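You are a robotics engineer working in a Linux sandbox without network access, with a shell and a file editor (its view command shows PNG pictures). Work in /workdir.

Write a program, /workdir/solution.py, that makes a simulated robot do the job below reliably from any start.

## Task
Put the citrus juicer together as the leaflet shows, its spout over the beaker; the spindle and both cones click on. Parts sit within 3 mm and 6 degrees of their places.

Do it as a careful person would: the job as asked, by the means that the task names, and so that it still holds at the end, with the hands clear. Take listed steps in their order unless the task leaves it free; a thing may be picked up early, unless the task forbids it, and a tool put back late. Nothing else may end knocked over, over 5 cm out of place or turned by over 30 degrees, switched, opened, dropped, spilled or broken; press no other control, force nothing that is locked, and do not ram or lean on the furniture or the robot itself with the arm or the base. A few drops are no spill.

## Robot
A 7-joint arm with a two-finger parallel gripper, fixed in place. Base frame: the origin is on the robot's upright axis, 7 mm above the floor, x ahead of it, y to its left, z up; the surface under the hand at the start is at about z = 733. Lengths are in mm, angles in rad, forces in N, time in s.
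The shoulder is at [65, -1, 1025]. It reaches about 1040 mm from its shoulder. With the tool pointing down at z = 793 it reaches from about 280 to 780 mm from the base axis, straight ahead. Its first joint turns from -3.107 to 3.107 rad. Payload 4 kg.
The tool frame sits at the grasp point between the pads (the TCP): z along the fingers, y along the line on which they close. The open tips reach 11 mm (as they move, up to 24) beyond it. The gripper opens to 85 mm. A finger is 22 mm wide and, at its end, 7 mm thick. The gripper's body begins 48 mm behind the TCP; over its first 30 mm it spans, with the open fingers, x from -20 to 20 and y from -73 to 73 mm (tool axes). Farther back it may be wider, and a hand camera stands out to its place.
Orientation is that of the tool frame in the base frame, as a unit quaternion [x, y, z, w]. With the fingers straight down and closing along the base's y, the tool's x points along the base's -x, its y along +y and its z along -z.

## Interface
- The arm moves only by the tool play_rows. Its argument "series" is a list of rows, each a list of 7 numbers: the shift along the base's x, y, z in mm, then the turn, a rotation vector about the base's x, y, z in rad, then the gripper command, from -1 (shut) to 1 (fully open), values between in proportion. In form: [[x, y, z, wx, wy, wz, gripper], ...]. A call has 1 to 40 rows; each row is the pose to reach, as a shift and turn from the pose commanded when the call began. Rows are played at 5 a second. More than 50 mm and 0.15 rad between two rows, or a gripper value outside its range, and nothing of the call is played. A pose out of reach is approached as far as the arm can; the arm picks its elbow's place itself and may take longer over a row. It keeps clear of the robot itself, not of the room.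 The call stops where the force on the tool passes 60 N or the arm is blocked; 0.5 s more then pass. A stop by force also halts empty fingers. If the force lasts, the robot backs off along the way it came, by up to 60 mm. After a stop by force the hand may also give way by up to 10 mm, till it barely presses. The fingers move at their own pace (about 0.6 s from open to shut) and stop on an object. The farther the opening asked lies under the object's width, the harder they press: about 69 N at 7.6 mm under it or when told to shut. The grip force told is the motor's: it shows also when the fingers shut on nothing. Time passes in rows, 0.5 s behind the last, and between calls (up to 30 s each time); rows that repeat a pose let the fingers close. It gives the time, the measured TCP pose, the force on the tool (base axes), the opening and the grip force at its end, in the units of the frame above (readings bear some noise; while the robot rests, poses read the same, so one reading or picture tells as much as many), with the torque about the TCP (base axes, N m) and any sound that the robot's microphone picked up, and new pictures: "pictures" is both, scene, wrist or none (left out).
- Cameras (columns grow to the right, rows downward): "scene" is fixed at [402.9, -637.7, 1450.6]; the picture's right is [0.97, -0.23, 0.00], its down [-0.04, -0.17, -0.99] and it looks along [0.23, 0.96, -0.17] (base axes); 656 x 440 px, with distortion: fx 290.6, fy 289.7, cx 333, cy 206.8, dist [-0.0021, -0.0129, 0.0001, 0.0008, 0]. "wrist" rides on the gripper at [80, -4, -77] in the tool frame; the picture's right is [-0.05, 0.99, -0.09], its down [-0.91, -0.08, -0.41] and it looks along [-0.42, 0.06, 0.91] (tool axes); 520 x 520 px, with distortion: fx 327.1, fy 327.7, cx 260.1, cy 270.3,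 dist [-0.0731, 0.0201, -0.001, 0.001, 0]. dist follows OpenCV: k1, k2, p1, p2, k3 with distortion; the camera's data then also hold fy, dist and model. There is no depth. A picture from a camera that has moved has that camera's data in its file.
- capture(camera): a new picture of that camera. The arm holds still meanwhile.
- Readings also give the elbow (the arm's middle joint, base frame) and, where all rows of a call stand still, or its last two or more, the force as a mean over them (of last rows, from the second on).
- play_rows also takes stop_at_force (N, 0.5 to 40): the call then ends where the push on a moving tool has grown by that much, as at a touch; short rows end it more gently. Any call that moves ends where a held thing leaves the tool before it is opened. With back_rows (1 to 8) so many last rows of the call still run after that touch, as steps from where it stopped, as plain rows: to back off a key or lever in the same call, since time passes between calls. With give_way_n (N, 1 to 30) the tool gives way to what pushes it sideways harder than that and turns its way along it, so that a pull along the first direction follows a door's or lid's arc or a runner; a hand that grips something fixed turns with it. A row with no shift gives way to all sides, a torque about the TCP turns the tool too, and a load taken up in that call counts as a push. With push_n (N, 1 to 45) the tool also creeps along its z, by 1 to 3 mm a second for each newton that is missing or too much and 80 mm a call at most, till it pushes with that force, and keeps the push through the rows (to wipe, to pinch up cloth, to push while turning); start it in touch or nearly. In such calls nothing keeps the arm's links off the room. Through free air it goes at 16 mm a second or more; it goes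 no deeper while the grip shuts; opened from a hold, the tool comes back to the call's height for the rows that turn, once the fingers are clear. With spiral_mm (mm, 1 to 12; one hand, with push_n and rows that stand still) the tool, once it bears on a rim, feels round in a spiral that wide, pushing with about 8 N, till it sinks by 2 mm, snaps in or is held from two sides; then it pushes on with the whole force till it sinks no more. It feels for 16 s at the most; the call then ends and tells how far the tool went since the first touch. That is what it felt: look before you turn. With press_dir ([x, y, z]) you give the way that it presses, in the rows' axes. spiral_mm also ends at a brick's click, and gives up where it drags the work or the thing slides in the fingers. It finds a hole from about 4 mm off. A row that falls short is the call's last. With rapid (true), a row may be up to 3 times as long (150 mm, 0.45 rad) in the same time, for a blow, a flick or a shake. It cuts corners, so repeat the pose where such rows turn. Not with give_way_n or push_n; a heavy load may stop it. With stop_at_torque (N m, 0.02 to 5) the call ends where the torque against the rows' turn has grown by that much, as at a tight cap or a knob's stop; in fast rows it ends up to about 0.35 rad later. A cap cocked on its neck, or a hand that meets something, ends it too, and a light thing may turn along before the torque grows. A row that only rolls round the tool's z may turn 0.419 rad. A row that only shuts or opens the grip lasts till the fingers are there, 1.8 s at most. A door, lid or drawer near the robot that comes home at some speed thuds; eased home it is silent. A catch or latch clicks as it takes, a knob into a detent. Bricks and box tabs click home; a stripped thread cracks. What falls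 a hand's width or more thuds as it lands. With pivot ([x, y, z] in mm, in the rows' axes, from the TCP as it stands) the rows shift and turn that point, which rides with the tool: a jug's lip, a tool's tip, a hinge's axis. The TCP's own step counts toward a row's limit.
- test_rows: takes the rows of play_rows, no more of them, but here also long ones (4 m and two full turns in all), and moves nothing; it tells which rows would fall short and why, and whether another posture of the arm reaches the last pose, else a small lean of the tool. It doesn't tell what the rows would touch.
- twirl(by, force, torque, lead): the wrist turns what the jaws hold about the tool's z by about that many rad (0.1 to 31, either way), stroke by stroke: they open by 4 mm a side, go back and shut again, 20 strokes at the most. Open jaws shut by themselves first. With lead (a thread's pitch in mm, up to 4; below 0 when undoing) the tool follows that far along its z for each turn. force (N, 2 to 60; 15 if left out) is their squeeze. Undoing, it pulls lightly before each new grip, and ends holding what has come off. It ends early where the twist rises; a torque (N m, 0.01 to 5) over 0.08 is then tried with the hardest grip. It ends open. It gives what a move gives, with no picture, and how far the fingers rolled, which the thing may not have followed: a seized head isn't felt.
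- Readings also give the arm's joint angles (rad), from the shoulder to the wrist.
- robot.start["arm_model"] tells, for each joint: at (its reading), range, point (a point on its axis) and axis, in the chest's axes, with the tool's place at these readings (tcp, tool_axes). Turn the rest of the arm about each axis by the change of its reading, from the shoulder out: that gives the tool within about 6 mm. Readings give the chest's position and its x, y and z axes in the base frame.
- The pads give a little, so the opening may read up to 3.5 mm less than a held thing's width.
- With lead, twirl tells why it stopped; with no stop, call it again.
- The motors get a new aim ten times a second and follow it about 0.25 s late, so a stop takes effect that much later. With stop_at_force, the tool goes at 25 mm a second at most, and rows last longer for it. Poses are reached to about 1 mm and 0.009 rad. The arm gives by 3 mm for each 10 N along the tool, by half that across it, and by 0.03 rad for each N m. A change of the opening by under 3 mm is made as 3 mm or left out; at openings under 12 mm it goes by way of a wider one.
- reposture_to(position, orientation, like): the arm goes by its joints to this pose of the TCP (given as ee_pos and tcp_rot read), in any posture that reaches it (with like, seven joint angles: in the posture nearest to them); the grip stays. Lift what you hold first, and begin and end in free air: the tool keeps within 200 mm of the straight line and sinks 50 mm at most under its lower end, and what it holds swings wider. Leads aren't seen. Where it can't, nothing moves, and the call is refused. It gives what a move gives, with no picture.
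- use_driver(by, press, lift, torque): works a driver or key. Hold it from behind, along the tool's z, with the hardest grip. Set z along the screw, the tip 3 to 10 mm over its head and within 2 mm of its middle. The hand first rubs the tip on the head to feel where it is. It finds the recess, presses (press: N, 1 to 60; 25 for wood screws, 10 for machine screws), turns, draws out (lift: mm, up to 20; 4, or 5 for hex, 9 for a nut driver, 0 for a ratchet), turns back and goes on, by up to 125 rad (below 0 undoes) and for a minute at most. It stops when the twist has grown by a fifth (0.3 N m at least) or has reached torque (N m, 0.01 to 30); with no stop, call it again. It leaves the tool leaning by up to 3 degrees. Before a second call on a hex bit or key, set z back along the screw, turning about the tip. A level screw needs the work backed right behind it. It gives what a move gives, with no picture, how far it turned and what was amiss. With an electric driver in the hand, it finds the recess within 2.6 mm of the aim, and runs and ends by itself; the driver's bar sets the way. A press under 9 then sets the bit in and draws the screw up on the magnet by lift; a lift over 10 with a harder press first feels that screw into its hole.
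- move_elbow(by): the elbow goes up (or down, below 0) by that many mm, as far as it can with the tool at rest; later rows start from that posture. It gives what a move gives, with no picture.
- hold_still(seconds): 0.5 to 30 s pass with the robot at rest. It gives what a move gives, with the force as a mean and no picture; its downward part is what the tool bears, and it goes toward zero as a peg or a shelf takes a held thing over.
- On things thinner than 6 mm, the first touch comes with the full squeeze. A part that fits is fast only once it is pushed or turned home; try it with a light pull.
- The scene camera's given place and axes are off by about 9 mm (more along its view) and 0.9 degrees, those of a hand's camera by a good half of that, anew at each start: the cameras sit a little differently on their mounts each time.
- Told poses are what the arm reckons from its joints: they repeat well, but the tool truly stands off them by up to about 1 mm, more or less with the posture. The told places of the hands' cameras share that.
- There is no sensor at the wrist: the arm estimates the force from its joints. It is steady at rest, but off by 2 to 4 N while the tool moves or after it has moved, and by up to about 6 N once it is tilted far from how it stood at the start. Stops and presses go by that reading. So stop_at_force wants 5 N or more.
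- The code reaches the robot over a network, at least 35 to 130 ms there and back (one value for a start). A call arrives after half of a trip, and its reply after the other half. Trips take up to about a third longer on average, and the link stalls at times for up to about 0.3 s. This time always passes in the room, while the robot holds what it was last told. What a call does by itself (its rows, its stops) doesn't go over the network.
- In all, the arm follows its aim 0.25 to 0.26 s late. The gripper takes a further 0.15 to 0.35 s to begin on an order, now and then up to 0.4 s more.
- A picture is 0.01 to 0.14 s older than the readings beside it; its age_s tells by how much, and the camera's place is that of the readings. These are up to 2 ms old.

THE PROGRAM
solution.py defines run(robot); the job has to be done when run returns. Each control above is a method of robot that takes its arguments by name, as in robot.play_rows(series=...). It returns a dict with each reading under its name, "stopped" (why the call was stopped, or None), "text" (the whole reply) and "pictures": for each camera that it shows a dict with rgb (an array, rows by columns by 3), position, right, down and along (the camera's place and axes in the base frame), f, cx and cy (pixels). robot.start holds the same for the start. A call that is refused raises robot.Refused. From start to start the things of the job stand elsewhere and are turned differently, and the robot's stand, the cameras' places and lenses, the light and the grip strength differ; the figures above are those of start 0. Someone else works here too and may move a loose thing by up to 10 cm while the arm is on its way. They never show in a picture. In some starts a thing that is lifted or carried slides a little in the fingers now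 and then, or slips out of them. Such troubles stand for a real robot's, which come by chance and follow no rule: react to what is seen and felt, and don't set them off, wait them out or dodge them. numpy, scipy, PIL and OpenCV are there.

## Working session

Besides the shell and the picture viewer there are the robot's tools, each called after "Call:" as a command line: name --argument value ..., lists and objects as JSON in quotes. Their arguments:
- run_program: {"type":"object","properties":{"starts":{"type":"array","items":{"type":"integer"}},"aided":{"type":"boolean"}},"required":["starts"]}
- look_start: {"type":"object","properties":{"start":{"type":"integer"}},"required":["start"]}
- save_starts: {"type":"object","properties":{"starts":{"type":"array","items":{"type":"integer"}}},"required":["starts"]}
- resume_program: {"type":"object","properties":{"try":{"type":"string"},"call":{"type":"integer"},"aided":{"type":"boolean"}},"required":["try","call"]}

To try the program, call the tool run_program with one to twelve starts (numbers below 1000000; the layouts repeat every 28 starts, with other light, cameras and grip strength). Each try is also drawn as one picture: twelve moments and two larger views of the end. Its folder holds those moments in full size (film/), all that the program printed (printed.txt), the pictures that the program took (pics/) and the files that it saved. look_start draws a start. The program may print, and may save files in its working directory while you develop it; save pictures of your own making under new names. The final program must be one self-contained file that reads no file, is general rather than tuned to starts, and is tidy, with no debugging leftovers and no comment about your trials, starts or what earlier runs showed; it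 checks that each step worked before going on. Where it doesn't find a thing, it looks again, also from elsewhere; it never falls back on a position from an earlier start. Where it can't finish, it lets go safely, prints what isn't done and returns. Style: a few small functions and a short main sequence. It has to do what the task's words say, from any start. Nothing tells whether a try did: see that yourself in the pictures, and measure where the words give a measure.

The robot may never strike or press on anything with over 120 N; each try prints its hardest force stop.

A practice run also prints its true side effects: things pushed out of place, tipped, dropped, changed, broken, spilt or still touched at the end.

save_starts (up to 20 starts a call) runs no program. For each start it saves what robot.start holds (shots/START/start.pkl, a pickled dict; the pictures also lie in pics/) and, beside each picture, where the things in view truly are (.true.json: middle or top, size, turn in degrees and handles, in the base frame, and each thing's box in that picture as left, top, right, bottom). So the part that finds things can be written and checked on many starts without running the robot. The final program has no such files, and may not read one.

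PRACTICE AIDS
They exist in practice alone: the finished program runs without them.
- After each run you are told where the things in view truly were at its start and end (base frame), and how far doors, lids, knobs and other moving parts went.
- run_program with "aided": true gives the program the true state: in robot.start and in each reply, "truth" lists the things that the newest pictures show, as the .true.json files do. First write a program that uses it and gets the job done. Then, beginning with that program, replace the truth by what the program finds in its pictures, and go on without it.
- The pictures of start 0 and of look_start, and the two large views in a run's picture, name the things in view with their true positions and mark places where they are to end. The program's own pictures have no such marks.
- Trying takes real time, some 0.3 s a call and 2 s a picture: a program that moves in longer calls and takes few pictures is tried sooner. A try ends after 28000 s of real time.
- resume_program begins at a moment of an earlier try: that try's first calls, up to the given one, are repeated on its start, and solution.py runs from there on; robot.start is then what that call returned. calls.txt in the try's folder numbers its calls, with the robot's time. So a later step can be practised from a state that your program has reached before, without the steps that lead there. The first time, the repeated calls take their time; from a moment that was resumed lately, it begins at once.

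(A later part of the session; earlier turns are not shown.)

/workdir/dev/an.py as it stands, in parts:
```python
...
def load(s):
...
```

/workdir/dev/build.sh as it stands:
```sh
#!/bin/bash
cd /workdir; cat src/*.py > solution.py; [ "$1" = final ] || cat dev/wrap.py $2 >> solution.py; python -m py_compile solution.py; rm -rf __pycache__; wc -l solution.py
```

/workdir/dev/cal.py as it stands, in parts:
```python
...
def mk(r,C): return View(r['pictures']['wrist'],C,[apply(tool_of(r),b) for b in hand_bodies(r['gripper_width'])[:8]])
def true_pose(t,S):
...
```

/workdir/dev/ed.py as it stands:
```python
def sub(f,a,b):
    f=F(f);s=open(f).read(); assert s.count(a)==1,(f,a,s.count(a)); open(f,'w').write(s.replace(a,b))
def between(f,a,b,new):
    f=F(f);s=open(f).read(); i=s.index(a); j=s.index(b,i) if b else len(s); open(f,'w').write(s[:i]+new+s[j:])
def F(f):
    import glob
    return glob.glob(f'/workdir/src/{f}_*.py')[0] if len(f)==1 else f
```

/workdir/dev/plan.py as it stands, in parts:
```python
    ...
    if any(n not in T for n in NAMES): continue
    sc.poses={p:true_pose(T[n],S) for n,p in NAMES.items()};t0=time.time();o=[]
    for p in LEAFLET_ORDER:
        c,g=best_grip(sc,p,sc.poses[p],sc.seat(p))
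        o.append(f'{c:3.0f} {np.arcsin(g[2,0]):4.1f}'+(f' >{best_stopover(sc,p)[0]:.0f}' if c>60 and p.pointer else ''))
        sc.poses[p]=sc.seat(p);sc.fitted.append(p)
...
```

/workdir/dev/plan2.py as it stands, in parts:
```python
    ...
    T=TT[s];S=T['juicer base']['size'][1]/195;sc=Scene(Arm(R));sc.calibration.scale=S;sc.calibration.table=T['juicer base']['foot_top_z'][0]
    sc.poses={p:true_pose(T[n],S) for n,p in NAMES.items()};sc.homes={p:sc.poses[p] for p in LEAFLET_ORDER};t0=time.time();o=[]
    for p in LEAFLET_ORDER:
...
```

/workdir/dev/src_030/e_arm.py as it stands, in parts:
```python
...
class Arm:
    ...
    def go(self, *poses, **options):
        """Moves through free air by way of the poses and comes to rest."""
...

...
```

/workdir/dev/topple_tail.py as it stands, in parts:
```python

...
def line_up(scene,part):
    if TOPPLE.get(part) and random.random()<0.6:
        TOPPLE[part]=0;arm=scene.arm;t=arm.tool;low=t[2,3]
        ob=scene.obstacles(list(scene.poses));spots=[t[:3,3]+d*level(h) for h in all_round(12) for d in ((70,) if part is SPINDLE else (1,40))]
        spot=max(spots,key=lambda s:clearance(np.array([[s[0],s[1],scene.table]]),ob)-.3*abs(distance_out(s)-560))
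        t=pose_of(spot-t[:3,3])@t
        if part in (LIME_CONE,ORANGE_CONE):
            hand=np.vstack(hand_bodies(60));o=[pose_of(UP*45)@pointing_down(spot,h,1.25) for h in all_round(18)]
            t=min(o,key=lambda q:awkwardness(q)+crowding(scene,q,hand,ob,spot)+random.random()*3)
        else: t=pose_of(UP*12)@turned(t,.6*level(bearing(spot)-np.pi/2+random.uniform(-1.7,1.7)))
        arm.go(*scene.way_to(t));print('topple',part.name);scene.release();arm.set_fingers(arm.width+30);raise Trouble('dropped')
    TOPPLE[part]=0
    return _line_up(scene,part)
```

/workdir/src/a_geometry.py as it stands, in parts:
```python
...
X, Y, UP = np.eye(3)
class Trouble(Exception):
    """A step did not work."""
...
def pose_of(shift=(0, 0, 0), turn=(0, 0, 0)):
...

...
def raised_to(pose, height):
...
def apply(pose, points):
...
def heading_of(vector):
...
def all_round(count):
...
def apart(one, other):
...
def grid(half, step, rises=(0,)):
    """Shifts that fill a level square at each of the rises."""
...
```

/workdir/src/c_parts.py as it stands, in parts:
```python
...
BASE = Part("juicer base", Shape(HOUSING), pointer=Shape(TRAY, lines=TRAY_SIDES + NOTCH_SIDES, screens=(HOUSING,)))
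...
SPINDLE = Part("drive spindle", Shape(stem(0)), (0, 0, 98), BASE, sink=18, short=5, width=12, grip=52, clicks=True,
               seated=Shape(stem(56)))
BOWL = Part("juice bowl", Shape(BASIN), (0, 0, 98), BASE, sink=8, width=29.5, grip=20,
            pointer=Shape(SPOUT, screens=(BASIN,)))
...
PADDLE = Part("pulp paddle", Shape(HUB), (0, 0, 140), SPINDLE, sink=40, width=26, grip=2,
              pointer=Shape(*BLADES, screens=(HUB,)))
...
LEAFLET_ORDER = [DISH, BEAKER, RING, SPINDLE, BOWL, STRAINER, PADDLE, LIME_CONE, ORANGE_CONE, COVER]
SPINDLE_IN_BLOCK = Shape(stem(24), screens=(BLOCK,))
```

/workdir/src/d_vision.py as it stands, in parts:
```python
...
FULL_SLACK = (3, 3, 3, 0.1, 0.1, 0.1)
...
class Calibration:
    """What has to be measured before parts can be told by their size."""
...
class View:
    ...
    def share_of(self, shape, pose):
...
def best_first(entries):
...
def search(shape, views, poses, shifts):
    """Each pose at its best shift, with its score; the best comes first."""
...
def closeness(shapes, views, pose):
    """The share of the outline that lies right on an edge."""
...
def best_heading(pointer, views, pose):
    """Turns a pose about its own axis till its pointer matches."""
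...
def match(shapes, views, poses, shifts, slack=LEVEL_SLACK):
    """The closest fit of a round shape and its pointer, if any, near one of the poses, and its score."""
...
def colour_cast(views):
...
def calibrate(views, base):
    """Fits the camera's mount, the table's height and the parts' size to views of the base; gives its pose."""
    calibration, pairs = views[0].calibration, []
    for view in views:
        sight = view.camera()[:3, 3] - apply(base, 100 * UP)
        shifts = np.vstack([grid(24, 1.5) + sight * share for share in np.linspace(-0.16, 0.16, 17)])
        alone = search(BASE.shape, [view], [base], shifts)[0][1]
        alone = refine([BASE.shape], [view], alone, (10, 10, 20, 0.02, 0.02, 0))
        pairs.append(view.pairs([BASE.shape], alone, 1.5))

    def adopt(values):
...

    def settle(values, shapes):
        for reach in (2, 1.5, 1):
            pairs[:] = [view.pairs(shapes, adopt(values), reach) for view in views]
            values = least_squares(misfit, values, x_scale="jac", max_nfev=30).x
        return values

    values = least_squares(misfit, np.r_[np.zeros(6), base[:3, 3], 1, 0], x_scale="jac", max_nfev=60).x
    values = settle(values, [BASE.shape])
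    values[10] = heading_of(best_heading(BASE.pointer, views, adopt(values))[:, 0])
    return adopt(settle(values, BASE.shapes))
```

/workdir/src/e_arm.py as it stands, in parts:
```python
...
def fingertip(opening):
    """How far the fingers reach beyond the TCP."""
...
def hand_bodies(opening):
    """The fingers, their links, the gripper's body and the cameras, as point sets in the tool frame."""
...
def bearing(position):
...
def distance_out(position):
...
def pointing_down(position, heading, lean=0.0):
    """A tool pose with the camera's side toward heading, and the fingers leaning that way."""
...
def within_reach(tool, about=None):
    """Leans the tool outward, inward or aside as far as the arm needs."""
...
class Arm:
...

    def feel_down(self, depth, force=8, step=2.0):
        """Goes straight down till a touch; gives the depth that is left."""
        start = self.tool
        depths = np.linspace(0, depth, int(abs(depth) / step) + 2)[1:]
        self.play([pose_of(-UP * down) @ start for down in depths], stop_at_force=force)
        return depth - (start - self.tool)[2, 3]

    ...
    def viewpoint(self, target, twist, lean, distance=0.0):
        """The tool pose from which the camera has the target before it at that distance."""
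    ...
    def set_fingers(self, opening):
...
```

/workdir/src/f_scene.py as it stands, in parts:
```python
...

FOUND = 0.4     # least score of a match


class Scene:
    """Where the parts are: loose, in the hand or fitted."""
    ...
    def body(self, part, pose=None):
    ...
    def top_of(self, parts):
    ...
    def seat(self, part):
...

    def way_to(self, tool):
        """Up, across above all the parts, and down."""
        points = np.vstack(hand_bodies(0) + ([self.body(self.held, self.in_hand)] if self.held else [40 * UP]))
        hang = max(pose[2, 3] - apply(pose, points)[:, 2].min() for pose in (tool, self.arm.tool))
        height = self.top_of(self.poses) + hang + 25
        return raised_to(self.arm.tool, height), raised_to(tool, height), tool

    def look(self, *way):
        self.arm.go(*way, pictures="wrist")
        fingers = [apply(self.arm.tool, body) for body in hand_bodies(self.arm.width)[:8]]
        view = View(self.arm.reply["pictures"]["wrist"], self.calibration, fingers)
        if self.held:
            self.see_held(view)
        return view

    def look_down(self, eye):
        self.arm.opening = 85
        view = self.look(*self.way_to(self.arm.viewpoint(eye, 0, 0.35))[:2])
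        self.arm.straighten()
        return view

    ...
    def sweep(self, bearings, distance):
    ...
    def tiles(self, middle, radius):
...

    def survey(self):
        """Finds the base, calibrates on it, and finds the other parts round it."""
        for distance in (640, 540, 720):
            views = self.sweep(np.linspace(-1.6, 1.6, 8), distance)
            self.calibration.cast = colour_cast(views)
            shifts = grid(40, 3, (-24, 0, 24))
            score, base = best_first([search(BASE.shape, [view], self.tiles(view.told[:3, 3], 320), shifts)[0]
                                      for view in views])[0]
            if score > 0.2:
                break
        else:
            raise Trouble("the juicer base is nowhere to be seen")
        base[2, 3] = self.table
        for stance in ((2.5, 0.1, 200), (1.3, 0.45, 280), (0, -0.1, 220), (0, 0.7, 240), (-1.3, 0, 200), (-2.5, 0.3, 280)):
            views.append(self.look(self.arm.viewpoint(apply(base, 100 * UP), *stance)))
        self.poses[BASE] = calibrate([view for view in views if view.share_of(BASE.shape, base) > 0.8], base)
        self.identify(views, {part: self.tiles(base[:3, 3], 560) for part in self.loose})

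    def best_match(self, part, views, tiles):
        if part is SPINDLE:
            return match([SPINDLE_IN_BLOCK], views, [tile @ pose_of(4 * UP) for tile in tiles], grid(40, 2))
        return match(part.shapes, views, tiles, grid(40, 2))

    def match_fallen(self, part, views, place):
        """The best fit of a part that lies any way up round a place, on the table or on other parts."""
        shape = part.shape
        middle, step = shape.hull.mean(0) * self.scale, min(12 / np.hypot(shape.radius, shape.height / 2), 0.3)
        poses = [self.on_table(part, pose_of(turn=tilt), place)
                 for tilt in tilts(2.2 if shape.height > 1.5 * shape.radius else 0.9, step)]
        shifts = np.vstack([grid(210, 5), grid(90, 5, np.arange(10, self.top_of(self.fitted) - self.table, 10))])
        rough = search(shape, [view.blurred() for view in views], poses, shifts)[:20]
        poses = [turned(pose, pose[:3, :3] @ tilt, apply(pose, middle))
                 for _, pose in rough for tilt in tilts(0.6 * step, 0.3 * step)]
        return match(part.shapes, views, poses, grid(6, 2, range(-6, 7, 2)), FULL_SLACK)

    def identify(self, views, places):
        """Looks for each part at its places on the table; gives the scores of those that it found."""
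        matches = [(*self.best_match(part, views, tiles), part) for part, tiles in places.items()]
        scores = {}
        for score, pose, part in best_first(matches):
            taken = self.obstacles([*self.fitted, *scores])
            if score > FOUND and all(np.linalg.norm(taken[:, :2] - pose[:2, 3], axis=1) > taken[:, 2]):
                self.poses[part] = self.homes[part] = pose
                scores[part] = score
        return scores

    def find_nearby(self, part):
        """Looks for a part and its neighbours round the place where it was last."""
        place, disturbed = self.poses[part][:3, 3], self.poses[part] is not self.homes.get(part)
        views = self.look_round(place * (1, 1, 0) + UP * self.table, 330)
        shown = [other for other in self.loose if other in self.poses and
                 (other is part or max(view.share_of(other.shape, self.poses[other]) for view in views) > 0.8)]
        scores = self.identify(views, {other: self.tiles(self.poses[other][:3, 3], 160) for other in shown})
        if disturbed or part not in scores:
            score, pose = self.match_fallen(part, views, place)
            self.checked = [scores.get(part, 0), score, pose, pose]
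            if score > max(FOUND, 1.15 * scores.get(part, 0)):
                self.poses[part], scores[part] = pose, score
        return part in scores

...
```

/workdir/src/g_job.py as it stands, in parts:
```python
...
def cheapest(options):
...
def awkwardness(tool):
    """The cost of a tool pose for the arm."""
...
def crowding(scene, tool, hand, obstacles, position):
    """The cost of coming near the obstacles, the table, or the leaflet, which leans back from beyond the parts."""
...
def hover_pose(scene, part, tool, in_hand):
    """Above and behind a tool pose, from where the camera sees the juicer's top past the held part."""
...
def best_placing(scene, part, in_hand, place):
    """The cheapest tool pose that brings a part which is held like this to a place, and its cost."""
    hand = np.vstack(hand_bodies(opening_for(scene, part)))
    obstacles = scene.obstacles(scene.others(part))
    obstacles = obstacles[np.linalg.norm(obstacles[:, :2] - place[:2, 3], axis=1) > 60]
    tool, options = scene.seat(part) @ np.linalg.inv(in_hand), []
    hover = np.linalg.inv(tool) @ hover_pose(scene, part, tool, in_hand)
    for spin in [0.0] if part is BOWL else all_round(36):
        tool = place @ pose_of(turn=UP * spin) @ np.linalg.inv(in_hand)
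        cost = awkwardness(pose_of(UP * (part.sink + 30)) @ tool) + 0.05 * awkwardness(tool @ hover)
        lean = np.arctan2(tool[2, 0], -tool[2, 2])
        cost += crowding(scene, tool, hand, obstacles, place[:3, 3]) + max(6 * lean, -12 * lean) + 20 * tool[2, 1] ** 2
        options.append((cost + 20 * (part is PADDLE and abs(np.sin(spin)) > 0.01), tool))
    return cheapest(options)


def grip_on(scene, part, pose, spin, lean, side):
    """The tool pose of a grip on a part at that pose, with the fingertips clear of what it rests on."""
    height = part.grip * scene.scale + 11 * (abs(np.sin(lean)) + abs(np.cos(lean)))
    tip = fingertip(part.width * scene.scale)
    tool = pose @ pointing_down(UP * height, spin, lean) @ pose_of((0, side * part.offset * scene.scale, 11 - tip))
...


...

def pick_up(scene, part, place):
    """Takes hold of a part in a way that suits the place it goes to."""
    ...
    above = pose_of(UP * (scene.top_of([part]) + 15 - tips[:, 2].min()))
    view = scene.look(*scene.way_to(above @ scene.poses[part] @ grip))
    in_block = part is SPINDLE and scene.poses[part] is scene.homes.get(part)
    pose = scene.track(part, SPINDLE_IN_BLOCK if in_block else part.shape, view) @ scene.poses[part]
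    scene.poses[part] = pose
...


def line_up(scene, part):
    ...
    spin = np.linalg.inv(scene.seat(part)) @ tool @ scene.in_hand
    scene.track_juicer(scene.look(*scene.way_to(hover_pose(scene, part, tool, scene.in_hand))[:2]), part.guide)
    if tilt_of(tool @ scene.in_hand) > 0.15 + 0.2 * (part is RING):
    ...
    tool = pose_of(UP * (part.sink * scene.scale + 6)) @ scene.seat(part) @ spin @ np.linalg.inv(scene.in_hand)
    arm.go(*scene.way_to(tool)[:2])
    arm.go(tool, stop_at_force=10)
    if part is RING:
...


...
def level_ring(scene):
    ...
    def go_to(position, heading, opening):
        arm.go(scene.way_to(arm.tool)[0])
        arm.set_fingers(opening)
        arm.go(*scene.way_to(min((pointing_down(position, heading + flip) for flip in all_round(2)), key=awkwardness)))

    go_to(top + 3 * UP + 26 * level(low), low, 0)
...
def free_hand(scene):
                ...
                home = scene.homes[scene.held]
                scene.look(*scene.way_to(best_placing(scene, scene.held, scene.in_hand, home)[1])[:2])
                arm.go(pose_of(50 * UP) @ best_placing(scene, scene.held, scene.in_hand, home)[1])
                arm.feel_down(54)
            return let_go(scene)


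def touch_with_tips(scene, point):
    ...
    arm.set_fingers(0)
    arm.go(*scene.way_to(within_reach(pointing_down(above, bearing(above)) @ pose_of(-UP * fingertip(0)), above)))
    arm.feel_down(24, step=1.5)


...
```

```bash
cd /workdir/dev; cat > t_e.py <<'E'
from ed import *
import re
between('f','    def way_to(','    def look(','''    def way_over(self, tool):
        """Up and across, to above a tool pose and above all the parts."""
        points = np.vstack(hand_bodies(0) + ([self.body(self.held, self.in_hand)] if self.held else [40 * UP]))
        hang = max(pose[2, 3] - apply(pose, points)[:, 2].min() for pose in (tool, self.arm.tool))
        start, end = (raised_to(pose, self.top_of(self.poses) + hang + 25) for pose in (self.arm.tool, tool))
        return raised_to(start, end[2, 3]), raised_to(end, start[2, 3]), end

''')
sub('f','self.way_to(self.arm.viewpoint(eye, 0, 0.35))[:2]','self.way_over(self.arm.viewpoint(eye, 0, 0.35))')
sub('e','''    def feel_down(''','''    def go_gently(self, tool):
        """Moves among the parts, where the hand should touch nothing."""
        self.go(tool, stop_at_force=12)
        if np.linalg.norm((tool - self.tool)[:3, 3]) > 5:
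            raise Trouble("the hand met something on its way")

    def feel_down(''')
sub('g','''    view = scene.look(*scene.way_to(above @ scene.poses[part] @ grip))
''','''    approach(scene, above @ scene.poses[part] @ grip)
    view = scene.look(arm.tool)
''')
sub('g','''def pick_up(''','''def approach(scene, tool):
    scene.arm.go(*scene.way_over(tool))
    scene.arm.go_gently(tool)


def withdraw(scene):
    scene.arm.go(*scene.way_over(scene.arm.tool))


def pick_up(''')
sub('g','scene.way_to(hover_pose(scene, part, tool, scene.in_hand))[:2]','scene.way_over(hover_pose(scene, part, tool, scene.in_hand))')
sub('g','''    arm.go(*scene.way_to(tool)[:2])
''','''    arm.go(*scene.way_over(tool))
''')
sub('g','''        arm.go(scene.way_to(arm.tool)[0])
        arm.set_fingers(opening)
        arm.go(*scene.way_to(min((pointing_down(position, heading + flip) for flip in all_round(2)), key=awkwardness)))
''','''        withdraw(scene)
        arm.set_fingers(opening)
        approach(scene, min((pointing_down(position, heading + flip) for flip in all_round(2)), key=awkwardness))
''')
f=F('g');s=open(f).read().replace('arm.go(scene.way_to(arm.tool)[0])','withdraw(scene)');open(f,'w').write(s)
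sub('g','scene.way_to(best_placing(scene, scene.held, scene.in_hand, home)[1])[:2]','scene.way_over(best_placing(scene, scene.held, scene.in_hand, home)[1])')
sub('g','''                arm.go(pose_of(50 * UP) @ best_placing(scene, scene.held, scene.in_hand, home)[1])
                arm.feel_down(54)
''','''                arm.go(pose_of(-4 * UP) @ best_placing(scene, scene.held, scene.in_hand, home)[1], stop_at_force=8)
''')
sub('g','arm.go(*scene.way_to(within_reach(pointing_down(above, bearing(above)) @ pose_of(-UP * fingertip(0)), above)))','approach(scene, within_reach(pointing_down(above, bearing(above)) @ pose_of(-UP * fingertip(0)), above))')
between('g','    tool, options = scene.seat(part) @ np.linalg.inv(in_hand), []','def grip_on','''    tool, options = scene.seat(part) @ np.linalg.inv(in_hand), []
    hover, is_seat = np.linalg.inv(tool) @ hover_pose(scene, part, tool, in_hand), apart(place, scene.seat(part)) < 1
    for spin in [0.0] if part is BOWL else all_round(36):
        tool = place @ pose_of(turn=UP * spin) @ np.linalg.inv(in_hand)
        lean = np.arctan2(tool[2, 0], -tool[2, 2])
        cost = awkwardness(pose_of(UP * (part.sink + 30)) @ tool) + crowding(scene, tool, hand, obstacles, place[:3, 3])
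        cost += max(6 * lean, -12 * lean) + 20 * tool[2, 1] ** 2 + 20 * (part is PADDLE and abs(np.sin(spin)) > 0.01)
        if is_seat:
            beyond = distance_out((tool @ hover)[:3, 3]) + part.shape.radius - distance_out(scene.poses[BASE][:3, 3])
            cost += 0.05 * awkwardness(tool @ hover) + max(0, beyond - 150) ** 2 / 100
        options.append((cost, tool))
    return cheapest(options)


''')
sub('f','''        return match(part.shapes, views, poses, grid(6, 2, range(-6, 7, 2)), FULL_SLACK)
''','''        score, pose = match(part.shapes, views, poses, grid(6, 2, range(-6, 7, 2)), FULL_SLACK)
        return score - 0.2 * (part is SPINDLE), pose    # many a dark edge looks like a plain rod
''')
between('f','    def best_match(','    def match_fallen','''    def best_match(self, part, views, tiles, from_afar):
        if part is SPINDLE:
            return match([SPINDLE_IN_BLOCK], views, [tile @ pose_of(4 * UP) for tile in tiles], grid(40, 2))
        return match([part.shape] if part is BOWL and from_afar else part.shapes, views, tiles, grid(40, 2))

''')
sub('f','def identify(self, views, places):','def identify(self, views, places, from_afar=True):')
sub('f','self.best_match(part, views, tiles), part)','self.best_match(part, views, tiles, from_afar), part)')
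sub('f','''        scores = self.identify(views, {other: self.tiles(self.poses[other][:3, 3], 160) for other in shown})
''','''        places = {other: self.tiles(self.poses[other][:3, 3], 160) for other in shown}
        scores = self.identify(views, places, from_afar=False)
''')
between('d','    values = settle(values, [BASE.shape])',None,'''    fits = []
    for growth in (-0.075, -0.035, 0, 0.035, 0.075):    # the rim's inner and outer edges are easily confused
        fitted = settle(values + np.r_[np.zeros(8), -105 * growth, growth, 0], [BASE.shape])
        fitted[10] = heading_of(best_heading(BASE.pointer, views, adopt(fitted))[:, 0])
        fitted = settle(fitted, BASE.shapes)
        fits.append((closeness(BASE.shapes, views, adopt(fitted)), fitted))
    return adopt(best_first(fits)[0][1])


''')
E
python t_e.py; grep -n way_to ../src/*; cat > bench5.py <<'E'
"""replays the calibration of logged tries"""
from an import *
P=sorted(glob.glob('../runs/013*/log.pkl')+glob.glob('../runs/02[578]*/log.pkl')+glob.glob('../runs/03*/log.pkl'))[::-1];seen=set()
_bf=best_first
import cal
def bf(e):
    if len(e)==5 and np.shape(e[0][1])==(11,): print(' '.join(f'{a:.2f}/{b[9]:.3f}' for a,b in e),end=' | ')
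    return _bf(e)
cal.best_first=bf
for p in P[int(sys.argv[1])::2]:
    s=p.split('/')[-2];L=pickle.load(open(p,'rb'));R=[r for r in L if 'survey' in r['where'] and r.get('pictures')]
    if len(R)<14: continue
    T={}
    for r in L[:40]: T.update({t['name']:t for t in r['truth']})
    C=Calibration(np.eye(4));V=[mk(r,C) for r in R];C.cast=colour_cast(V[:8]);S=T['juicer base']['size'][1]/195;B=true_pose(T['juicer base'],S)
    b=pose_of((B[0,3]+4,B[1,3]-3,740));V=[v for v in V if v.share_of(BASE.shape,b)>.8];print(s[-3:],end=' ');b=calibrate(V,b)
    print(f'{C.scale-S:.3f}',f((b-B)[:3,3]),f(sorted(closeness(BASE.shapes,[v],b) for v in V)[:2],2),flush=True)
E
(timeout 570 python bench5.py 0 > p1.txt 2>&1 & timeout 570 python bench5.py 1 > p2.txt 2>&1; wait); cat p1.txt p2.txt
```

```text
188 0.69/0.941 0.69/0.941 0.69/0.942 0.69/0.941 0.36/0.982 | 0.003 [0.6 -0.3 -0.1] [0.65 0.68]
186 0.63/1.080 0.63/1.080 0.63/1.080 0.32/1.143 0.32/1.149 | -0.002 [-0.3 -0.1 0.6] [0.51 0.60]
184 0.62/1.005 0.62/1.005 0.62/1.005 0.62/1.006 0.34/1.074 | 0.000 [0.4 -1.2 -0.7] [0.45 0.56]
178 0.32/1.073 0.65/1.003 0.65/1.003 0.32/1.070 0.32/1.073 | -0.002 [-0.2 0.5 1.4] [0.58 0.61]
182 0.60/1.068 0.60/1.068 0.60/1.068 0.31/1.142 0.31/1.143 | -0.004 [-0.5 -0.1 -1.4] [0.51 0.53]
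180 0.66/1.019 0.66/1.019 0.66/1.019 0.34/1.079 0.34/1.080 | 0.004 [0.2 -0.1 0.1] [0.61 0.61]
178 0.65/1.003 0.65/1.003 0.65/1.003 0.32/1.073 0.32/1.072 | -0.002 [-0.2 0.6 1.4] [0.57 0.61]
176 0.62/1.047 0.32/1.087 0.62/1.047 0.31/1.103 0.30/1.111 | 0.001 [0.4 -0.6 0.3] [0.56 0.56]
173 0.55/1.068 0.55/1.068 0.55/1.068 0.27/1.148 0.27/1.149 | 0.002 [0.0 -0.1 -0.5] [0.45 0.48]
170 0.38/0.961 0.48/0.945 0.65/0.939 0.36/0.968 0.37/0.959 | 0.000 [-0.5 -0.1 -1.4] [0.60 0.62]
168 0.66/0.995 0.66/0.995 0.66/0.995 0.32/1.049 0.32/1.048 | -0.000 [1.3 -1.0 -0.2] [0.61 0.62]
166 0.31/1.046 0.63/0.982 0.63/0.982 0.31/1.045 0.31/1.046 | 0.002 [0.1 -0.0 -0.6] [0.51 0.56]
187 0.68/0.974 0.68/0.974 0.68/0.974 0.34/1.043 0.34/1.043 | -0.000 [0.7 -0.3 0.1] [0.63 0.65]
185 0.63/1.030 0.31/1.100 0.63/1.030 0.31/1.101 0.32/1.100 | -0.001 [-0.2 -0.4 -0.2] [0.56 0.57]
174 0.64/1.055 0.64/1.055 0.32/1.131 0.32/1.134 0.32/1.129 | 0.004 [0.6 0.6 0.2] [0.59 0.59]
181 0.37/1.023 0.67/0.970 0.67/0.970 0.37/1.021 0.37/1.022 | 0.000 [-0.5 -1.1 -0.4] [0.61 0.63]
179 0.62/0.999 0.62/0.999 0.31/1.058 0.31/1.062 0.31/1.065 | -0.001 [-0.0 -0.1 0.1] [0.55 0.59]
177 0.64/0.990 0.64/0.989 0.64/0.989 0.64/0.990 0.33/1.055 | -0.000 [2.0 -0.5 0.7] [0.58 0.59]
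175 0.69/0.974 0.69/0.974 0.69/0.974 0.69/0.974 0.38/1.010 | -0.000 [0.1 -0.6 -0.9] [0.63 0.65]
172 0.57/1.005 0.57/1.005 0.57/1.005 0.57/1.005 0.27/1.072 | -0.000 [1.0 0.8 -0.5] [0.49 0.52]
171 0.64/1.080 0.64/1.080 0.64/1.079 0.64/1.079 0.31/1.159 | 0.003 [-0.4 0.1 -0.1] [0.59 0.60]
169 0.63/1.074 0.63/1.075 0.63/1.074 0.63/1.074 0.32/1.145 | 0.003 [0.4 -0.4 0.4] [0.49 0.58]
167 0.59/1.037 0.59/1.037 0.59/1.037 0.59/1.037 0.29/1.107 | 0.001 [0.5 -0.7 -1.0] [0.47 0.53]
165 0.64/0.977 0.34/1.032 0.64/0.977 0.64/0.977 0.33/1.034 | 0.002 [0.2 -0.1 0.2] [0.59 0.60]
```

```bash
cd /workdir/dev; cat > t_e.py <<'E'
from ed import *
sub('d','(-0.075, -0.035, 0, 0.035, 0.075):    #','(-0.08, -0.05, -0.02, 0):     #')
sub('d','''    return adopt(best_first(fits)[0][1])
''','''    score, values = best_first(fits)[0]
    return score, adopt(values)
''')
sub('d','views of the base; gives its pose.','views of the base, and matches it.')
between('f','    def survey(','    def best_match','''    def find_base(self, views):
        """Finds the base in the views, adds close ones and calibrates on them."""
        shifts = grid(40, 3, (-24, 0, 24))
        score, base = best_first([search(BASE.shape, [view], self.tiles(view.told[:3, 3], 320), shifts)[0]
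                                  for view in views])[0]
        if score < 0.2:
            return score, base
        base[2, 3] = self.table
        views += [self.look(self.arm.viewpoint(apply(base, 100 * UP), *stance)) for stance in STANCES]
        return calibrate([view for view in views if view.share_of(BASE.shape, base) > 0.8], base)

    def survey(self):
        """Finds the base and the other parts round it."""
        for distance in (640, 540, 720):
            self.calibration = Calibration(np.eye(4))
            views = self.sweep(np.linspace(-1.6, 1.6, 8), distance)
            self.calibration.cast = colour_cast(views)
            score, base = self.find_base(views)
            if score > FOUND:
                self.poses[BASE] = base
                return self.identify(views, {part: self.tiles(base[:3, 3], 560) for part in self.loose})
        raise Trouble("the juicer base is nowhere to be seen")

''')
sub('f','''# least score of a match
''','''# least score of a match
STANCES = [(2.5, 0.1, 200), (1.3, 0.45, 280), (0, -0.1, 220),       # twist, lean and distance of the camera
           (0, 0.7, 240), (-1.3, 0, 200), (-2.5, 0.3, 280)]         # for the close views of the base
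''')
sub('plan.py',';t0=time',';sc.homes={p:sc.poses[p] for p in LEAFLET_ORDER};t0=time')
sub('plan.py','c>60 and p.pointer','c>50 and p is BOWL')
E
python t_e.py; (python plan.py $(seq 0 13) > p1.txt 2>&1 & python plan.py $(seq 14 27) > p2.txt 2>&1; wait); cat p1.txt p2.txt; sed -i 's/-.3\*abs(distance_out(s)-560)/-.5*np.linalg.norm(s-scene.poses[BASE][:3,3])/; s/turned(t,.6\*/turned(t,.75*/; s/pointing_down(spot,h,1.25)/pointing_down(spot,h,1.45)/;s/pose_of(UP\*45)/pose_of(UP*65)/' topple_tail.py;  ./build.sh dev dev/topple_tail.py
```

```text
 0 665   8  0.3 |  1  0.0 |  4  0.6 |  1  0.1 |  1  0.0 |  0  0.0 |  1  0.1 |  1  0.1 |  2  0.3 |  3  0.5 6
 1 670 105  0.8 |  5  0.2 |  4  0.6 |  1  0.1 |  1  0.0 |  0  0.0 |  1  0.1 |  2  0.3 |  1  0.1 |  4  0.7 6
 2 555   3  0.2 |  1  0.0 |  4  0.6 |  0  0.0 |  1  0.0 |  0  0.0 |  0  0.0 |  1  0.0 |  0  0.0 |  0  0.0 6
 3 577  10  0.3 |  0  0.0 |  4  0.6 |  0  0.0 |  1  0.2 |  0  0.0 |  1  0.0 |  0  0.0 |  0  0.0 |  0  0.0 6
 4 433   4 -0.2 |  3 -0.2 |  4  0.6 |  0  0.0 |  0  0.0 |  0  0.0 |  0  0.0 |  0  0.0 |  0  0.0 |  3  0.4 6
 5 550   9 -0.3 |  4 -0.2 |  4  0.6 |  0  0.0 |  1  0.0 |  0  0.0 |  1  0.0 |  0  0.0 |  0  0.0 |  4  0.6 6
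 6 508   7 -0.3 |  0  0.0 |  4  0.6 |  0  0.0 |  0  0.0 |  0  0.0 |  1  0.0 |  1  0.0 |  0  0.0 |  1  0.2 6
 7 669   2  0.3 |  0  0.0 |  4  0.6 |  1  0.1 |  2  0.2 |  0  0.0 |  1  0.1 |  1  0.1 |  1  0.1 |  1  0.2 6
 8 470   7  0.5 |  0  0.0 |  4  0.6 |  0  0.0 |  0  0.0 |  1  0.0 |  1  0.0 |  0  0.0 |  1  0.1 |  1  0.2 6
 9 678   3  0.3 |  0  0.0 |  4  0.6 |  1  0.1 |  2  0.2 |  0  0.0 |  2  0.2 |  1  0.1 |  1  0.1 |  1  0.2 6
10 537   5  0.3 |  0  0.0 |  4  0.6 |  0  0.0 | 19  0.7 |  2  0.2 |  1  0.0 |  0  0.0 |  0  0.0 |  0  0.0 6
11 682   3  0.4 |  0  0.0 |  4  0.6 |  1  0.1 |  3  0.2 |  0  0.0 |  2  0.2 |  1  0.1 |  1  0.1 |  4  0.6 6
12 615  15  0.7 |  0  0.0 |  4  0.6 |  0  0.0 |  3  0.5 |  0  0.0 |  1  0.0 | 22  0.7 |  0  0.0 |  0  0.0 6
13 617   3  0.3 |  1  0.0 |  4  0.6 |  0  0.0 |  0  0.0 |  0  0.0 |  0  0.0 |  0  0.0 |  0  0.0 |  0  0.0 6
14 633   4  0.4 |  0  0.0 |  5  0.6 |  0  0.0 |  1  0.0 |  0  0.0 |154  0.1 |  7  0.7 |  0  0.0 |  2  0.3 6
15 601   8  0.4 |  0  0.0 |  4  0.6 |  0  0.0 |  2  0.3 |  0  0.0 |  0  0.0 |  1  0.1 |  0  0.0 |  0  0.0 6
16 562   3  0.4 |  0  0.0 |  4  0.6 |  0  0.0 |  7 -0.3 |  0  0.0 |  1  0.0 |  0  0.0 | 12  0.2 |  0  0.0 6
17 516  11 -0.2 |  0  0.0 |  4  0.6 |  0  0.0 |  0  0.0 |  0  0.0 |  1  0.0 |  1  0.1 |  0  0.0 |  3  0.5 6
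18 552  19 -0.2 |  0  0.0 |  4  0.6 |  1  0.1 |  3  0.4 |  1  0.1 |  0  0.0 |  1  0.0 |  0  0.0 |  0  0.0 6
19 661   2  0.3 |  0  0.0 |  4  0.6 |  1  0.1 |  0  0.0 |  2  0.3 |  4  0.1 |  6  0.6 |  1  0.1 |  1  0.2 6
20 550   4 -0.2 |  1  0.0 |  4  0.6 |  0  0.0 |  0  0.0 |  0  0.0 |  2  0.3 |  0  0.0 |  0  0.0 |  4  0.6 6
21 619   2  0.3 |  1  0.0 |  4  0.6 |  0  0.0 |  5  0.7 |  0  0.0 |  0  0.0 |  0  0.0 |  1  0.1 |  0  0.0 6
22 668   2  0.3 |  1  0.0 |  4  0.6 |  1  0.1 |  1  0.0 |  1  0.1 |  1  0.1 |  5  0.6 |  1  0.2 |  4  0.6 6
23 582  24 -0.1 |  1  0.2 |  8  0.6 |  0  0.0 |  0  0.0 |  0  0.0 |  0  0.0 |  1  0.2 |  1  0.1 |  2  0.4 6
24 653   2  0.3 |  0  0.0 |  4  0.6 |  0  0.0 |  0  0.0 |  0  0.0 |  1  0.0 |  0  0.0 |  0  0.0 |  3  0.5 6
25 633   3  0.3 |  0  0.0 |  4  0.6 |  2  0.4 |  1  0.1 |  0  0.0 |  1  0.0 |  0  0.0 |  0  0.0 |  2  0.3 6
26 622   3  0.3 |  1  0.0 |  7  0.6 |  0  0.0 |  1  0.0 |  0  0.0 |  0  0.0 |  0  0.0 |  0  0.0 |  3  0.5 6
27 596   4  0.4 |  2  0.0 |  4  0.6 |  0  0.0 |  0  0.0 |  0  0.0 |  0  0.0 |  1  0.0 |  0  0.0 |  2  0.3 6
1282 solution.py
```

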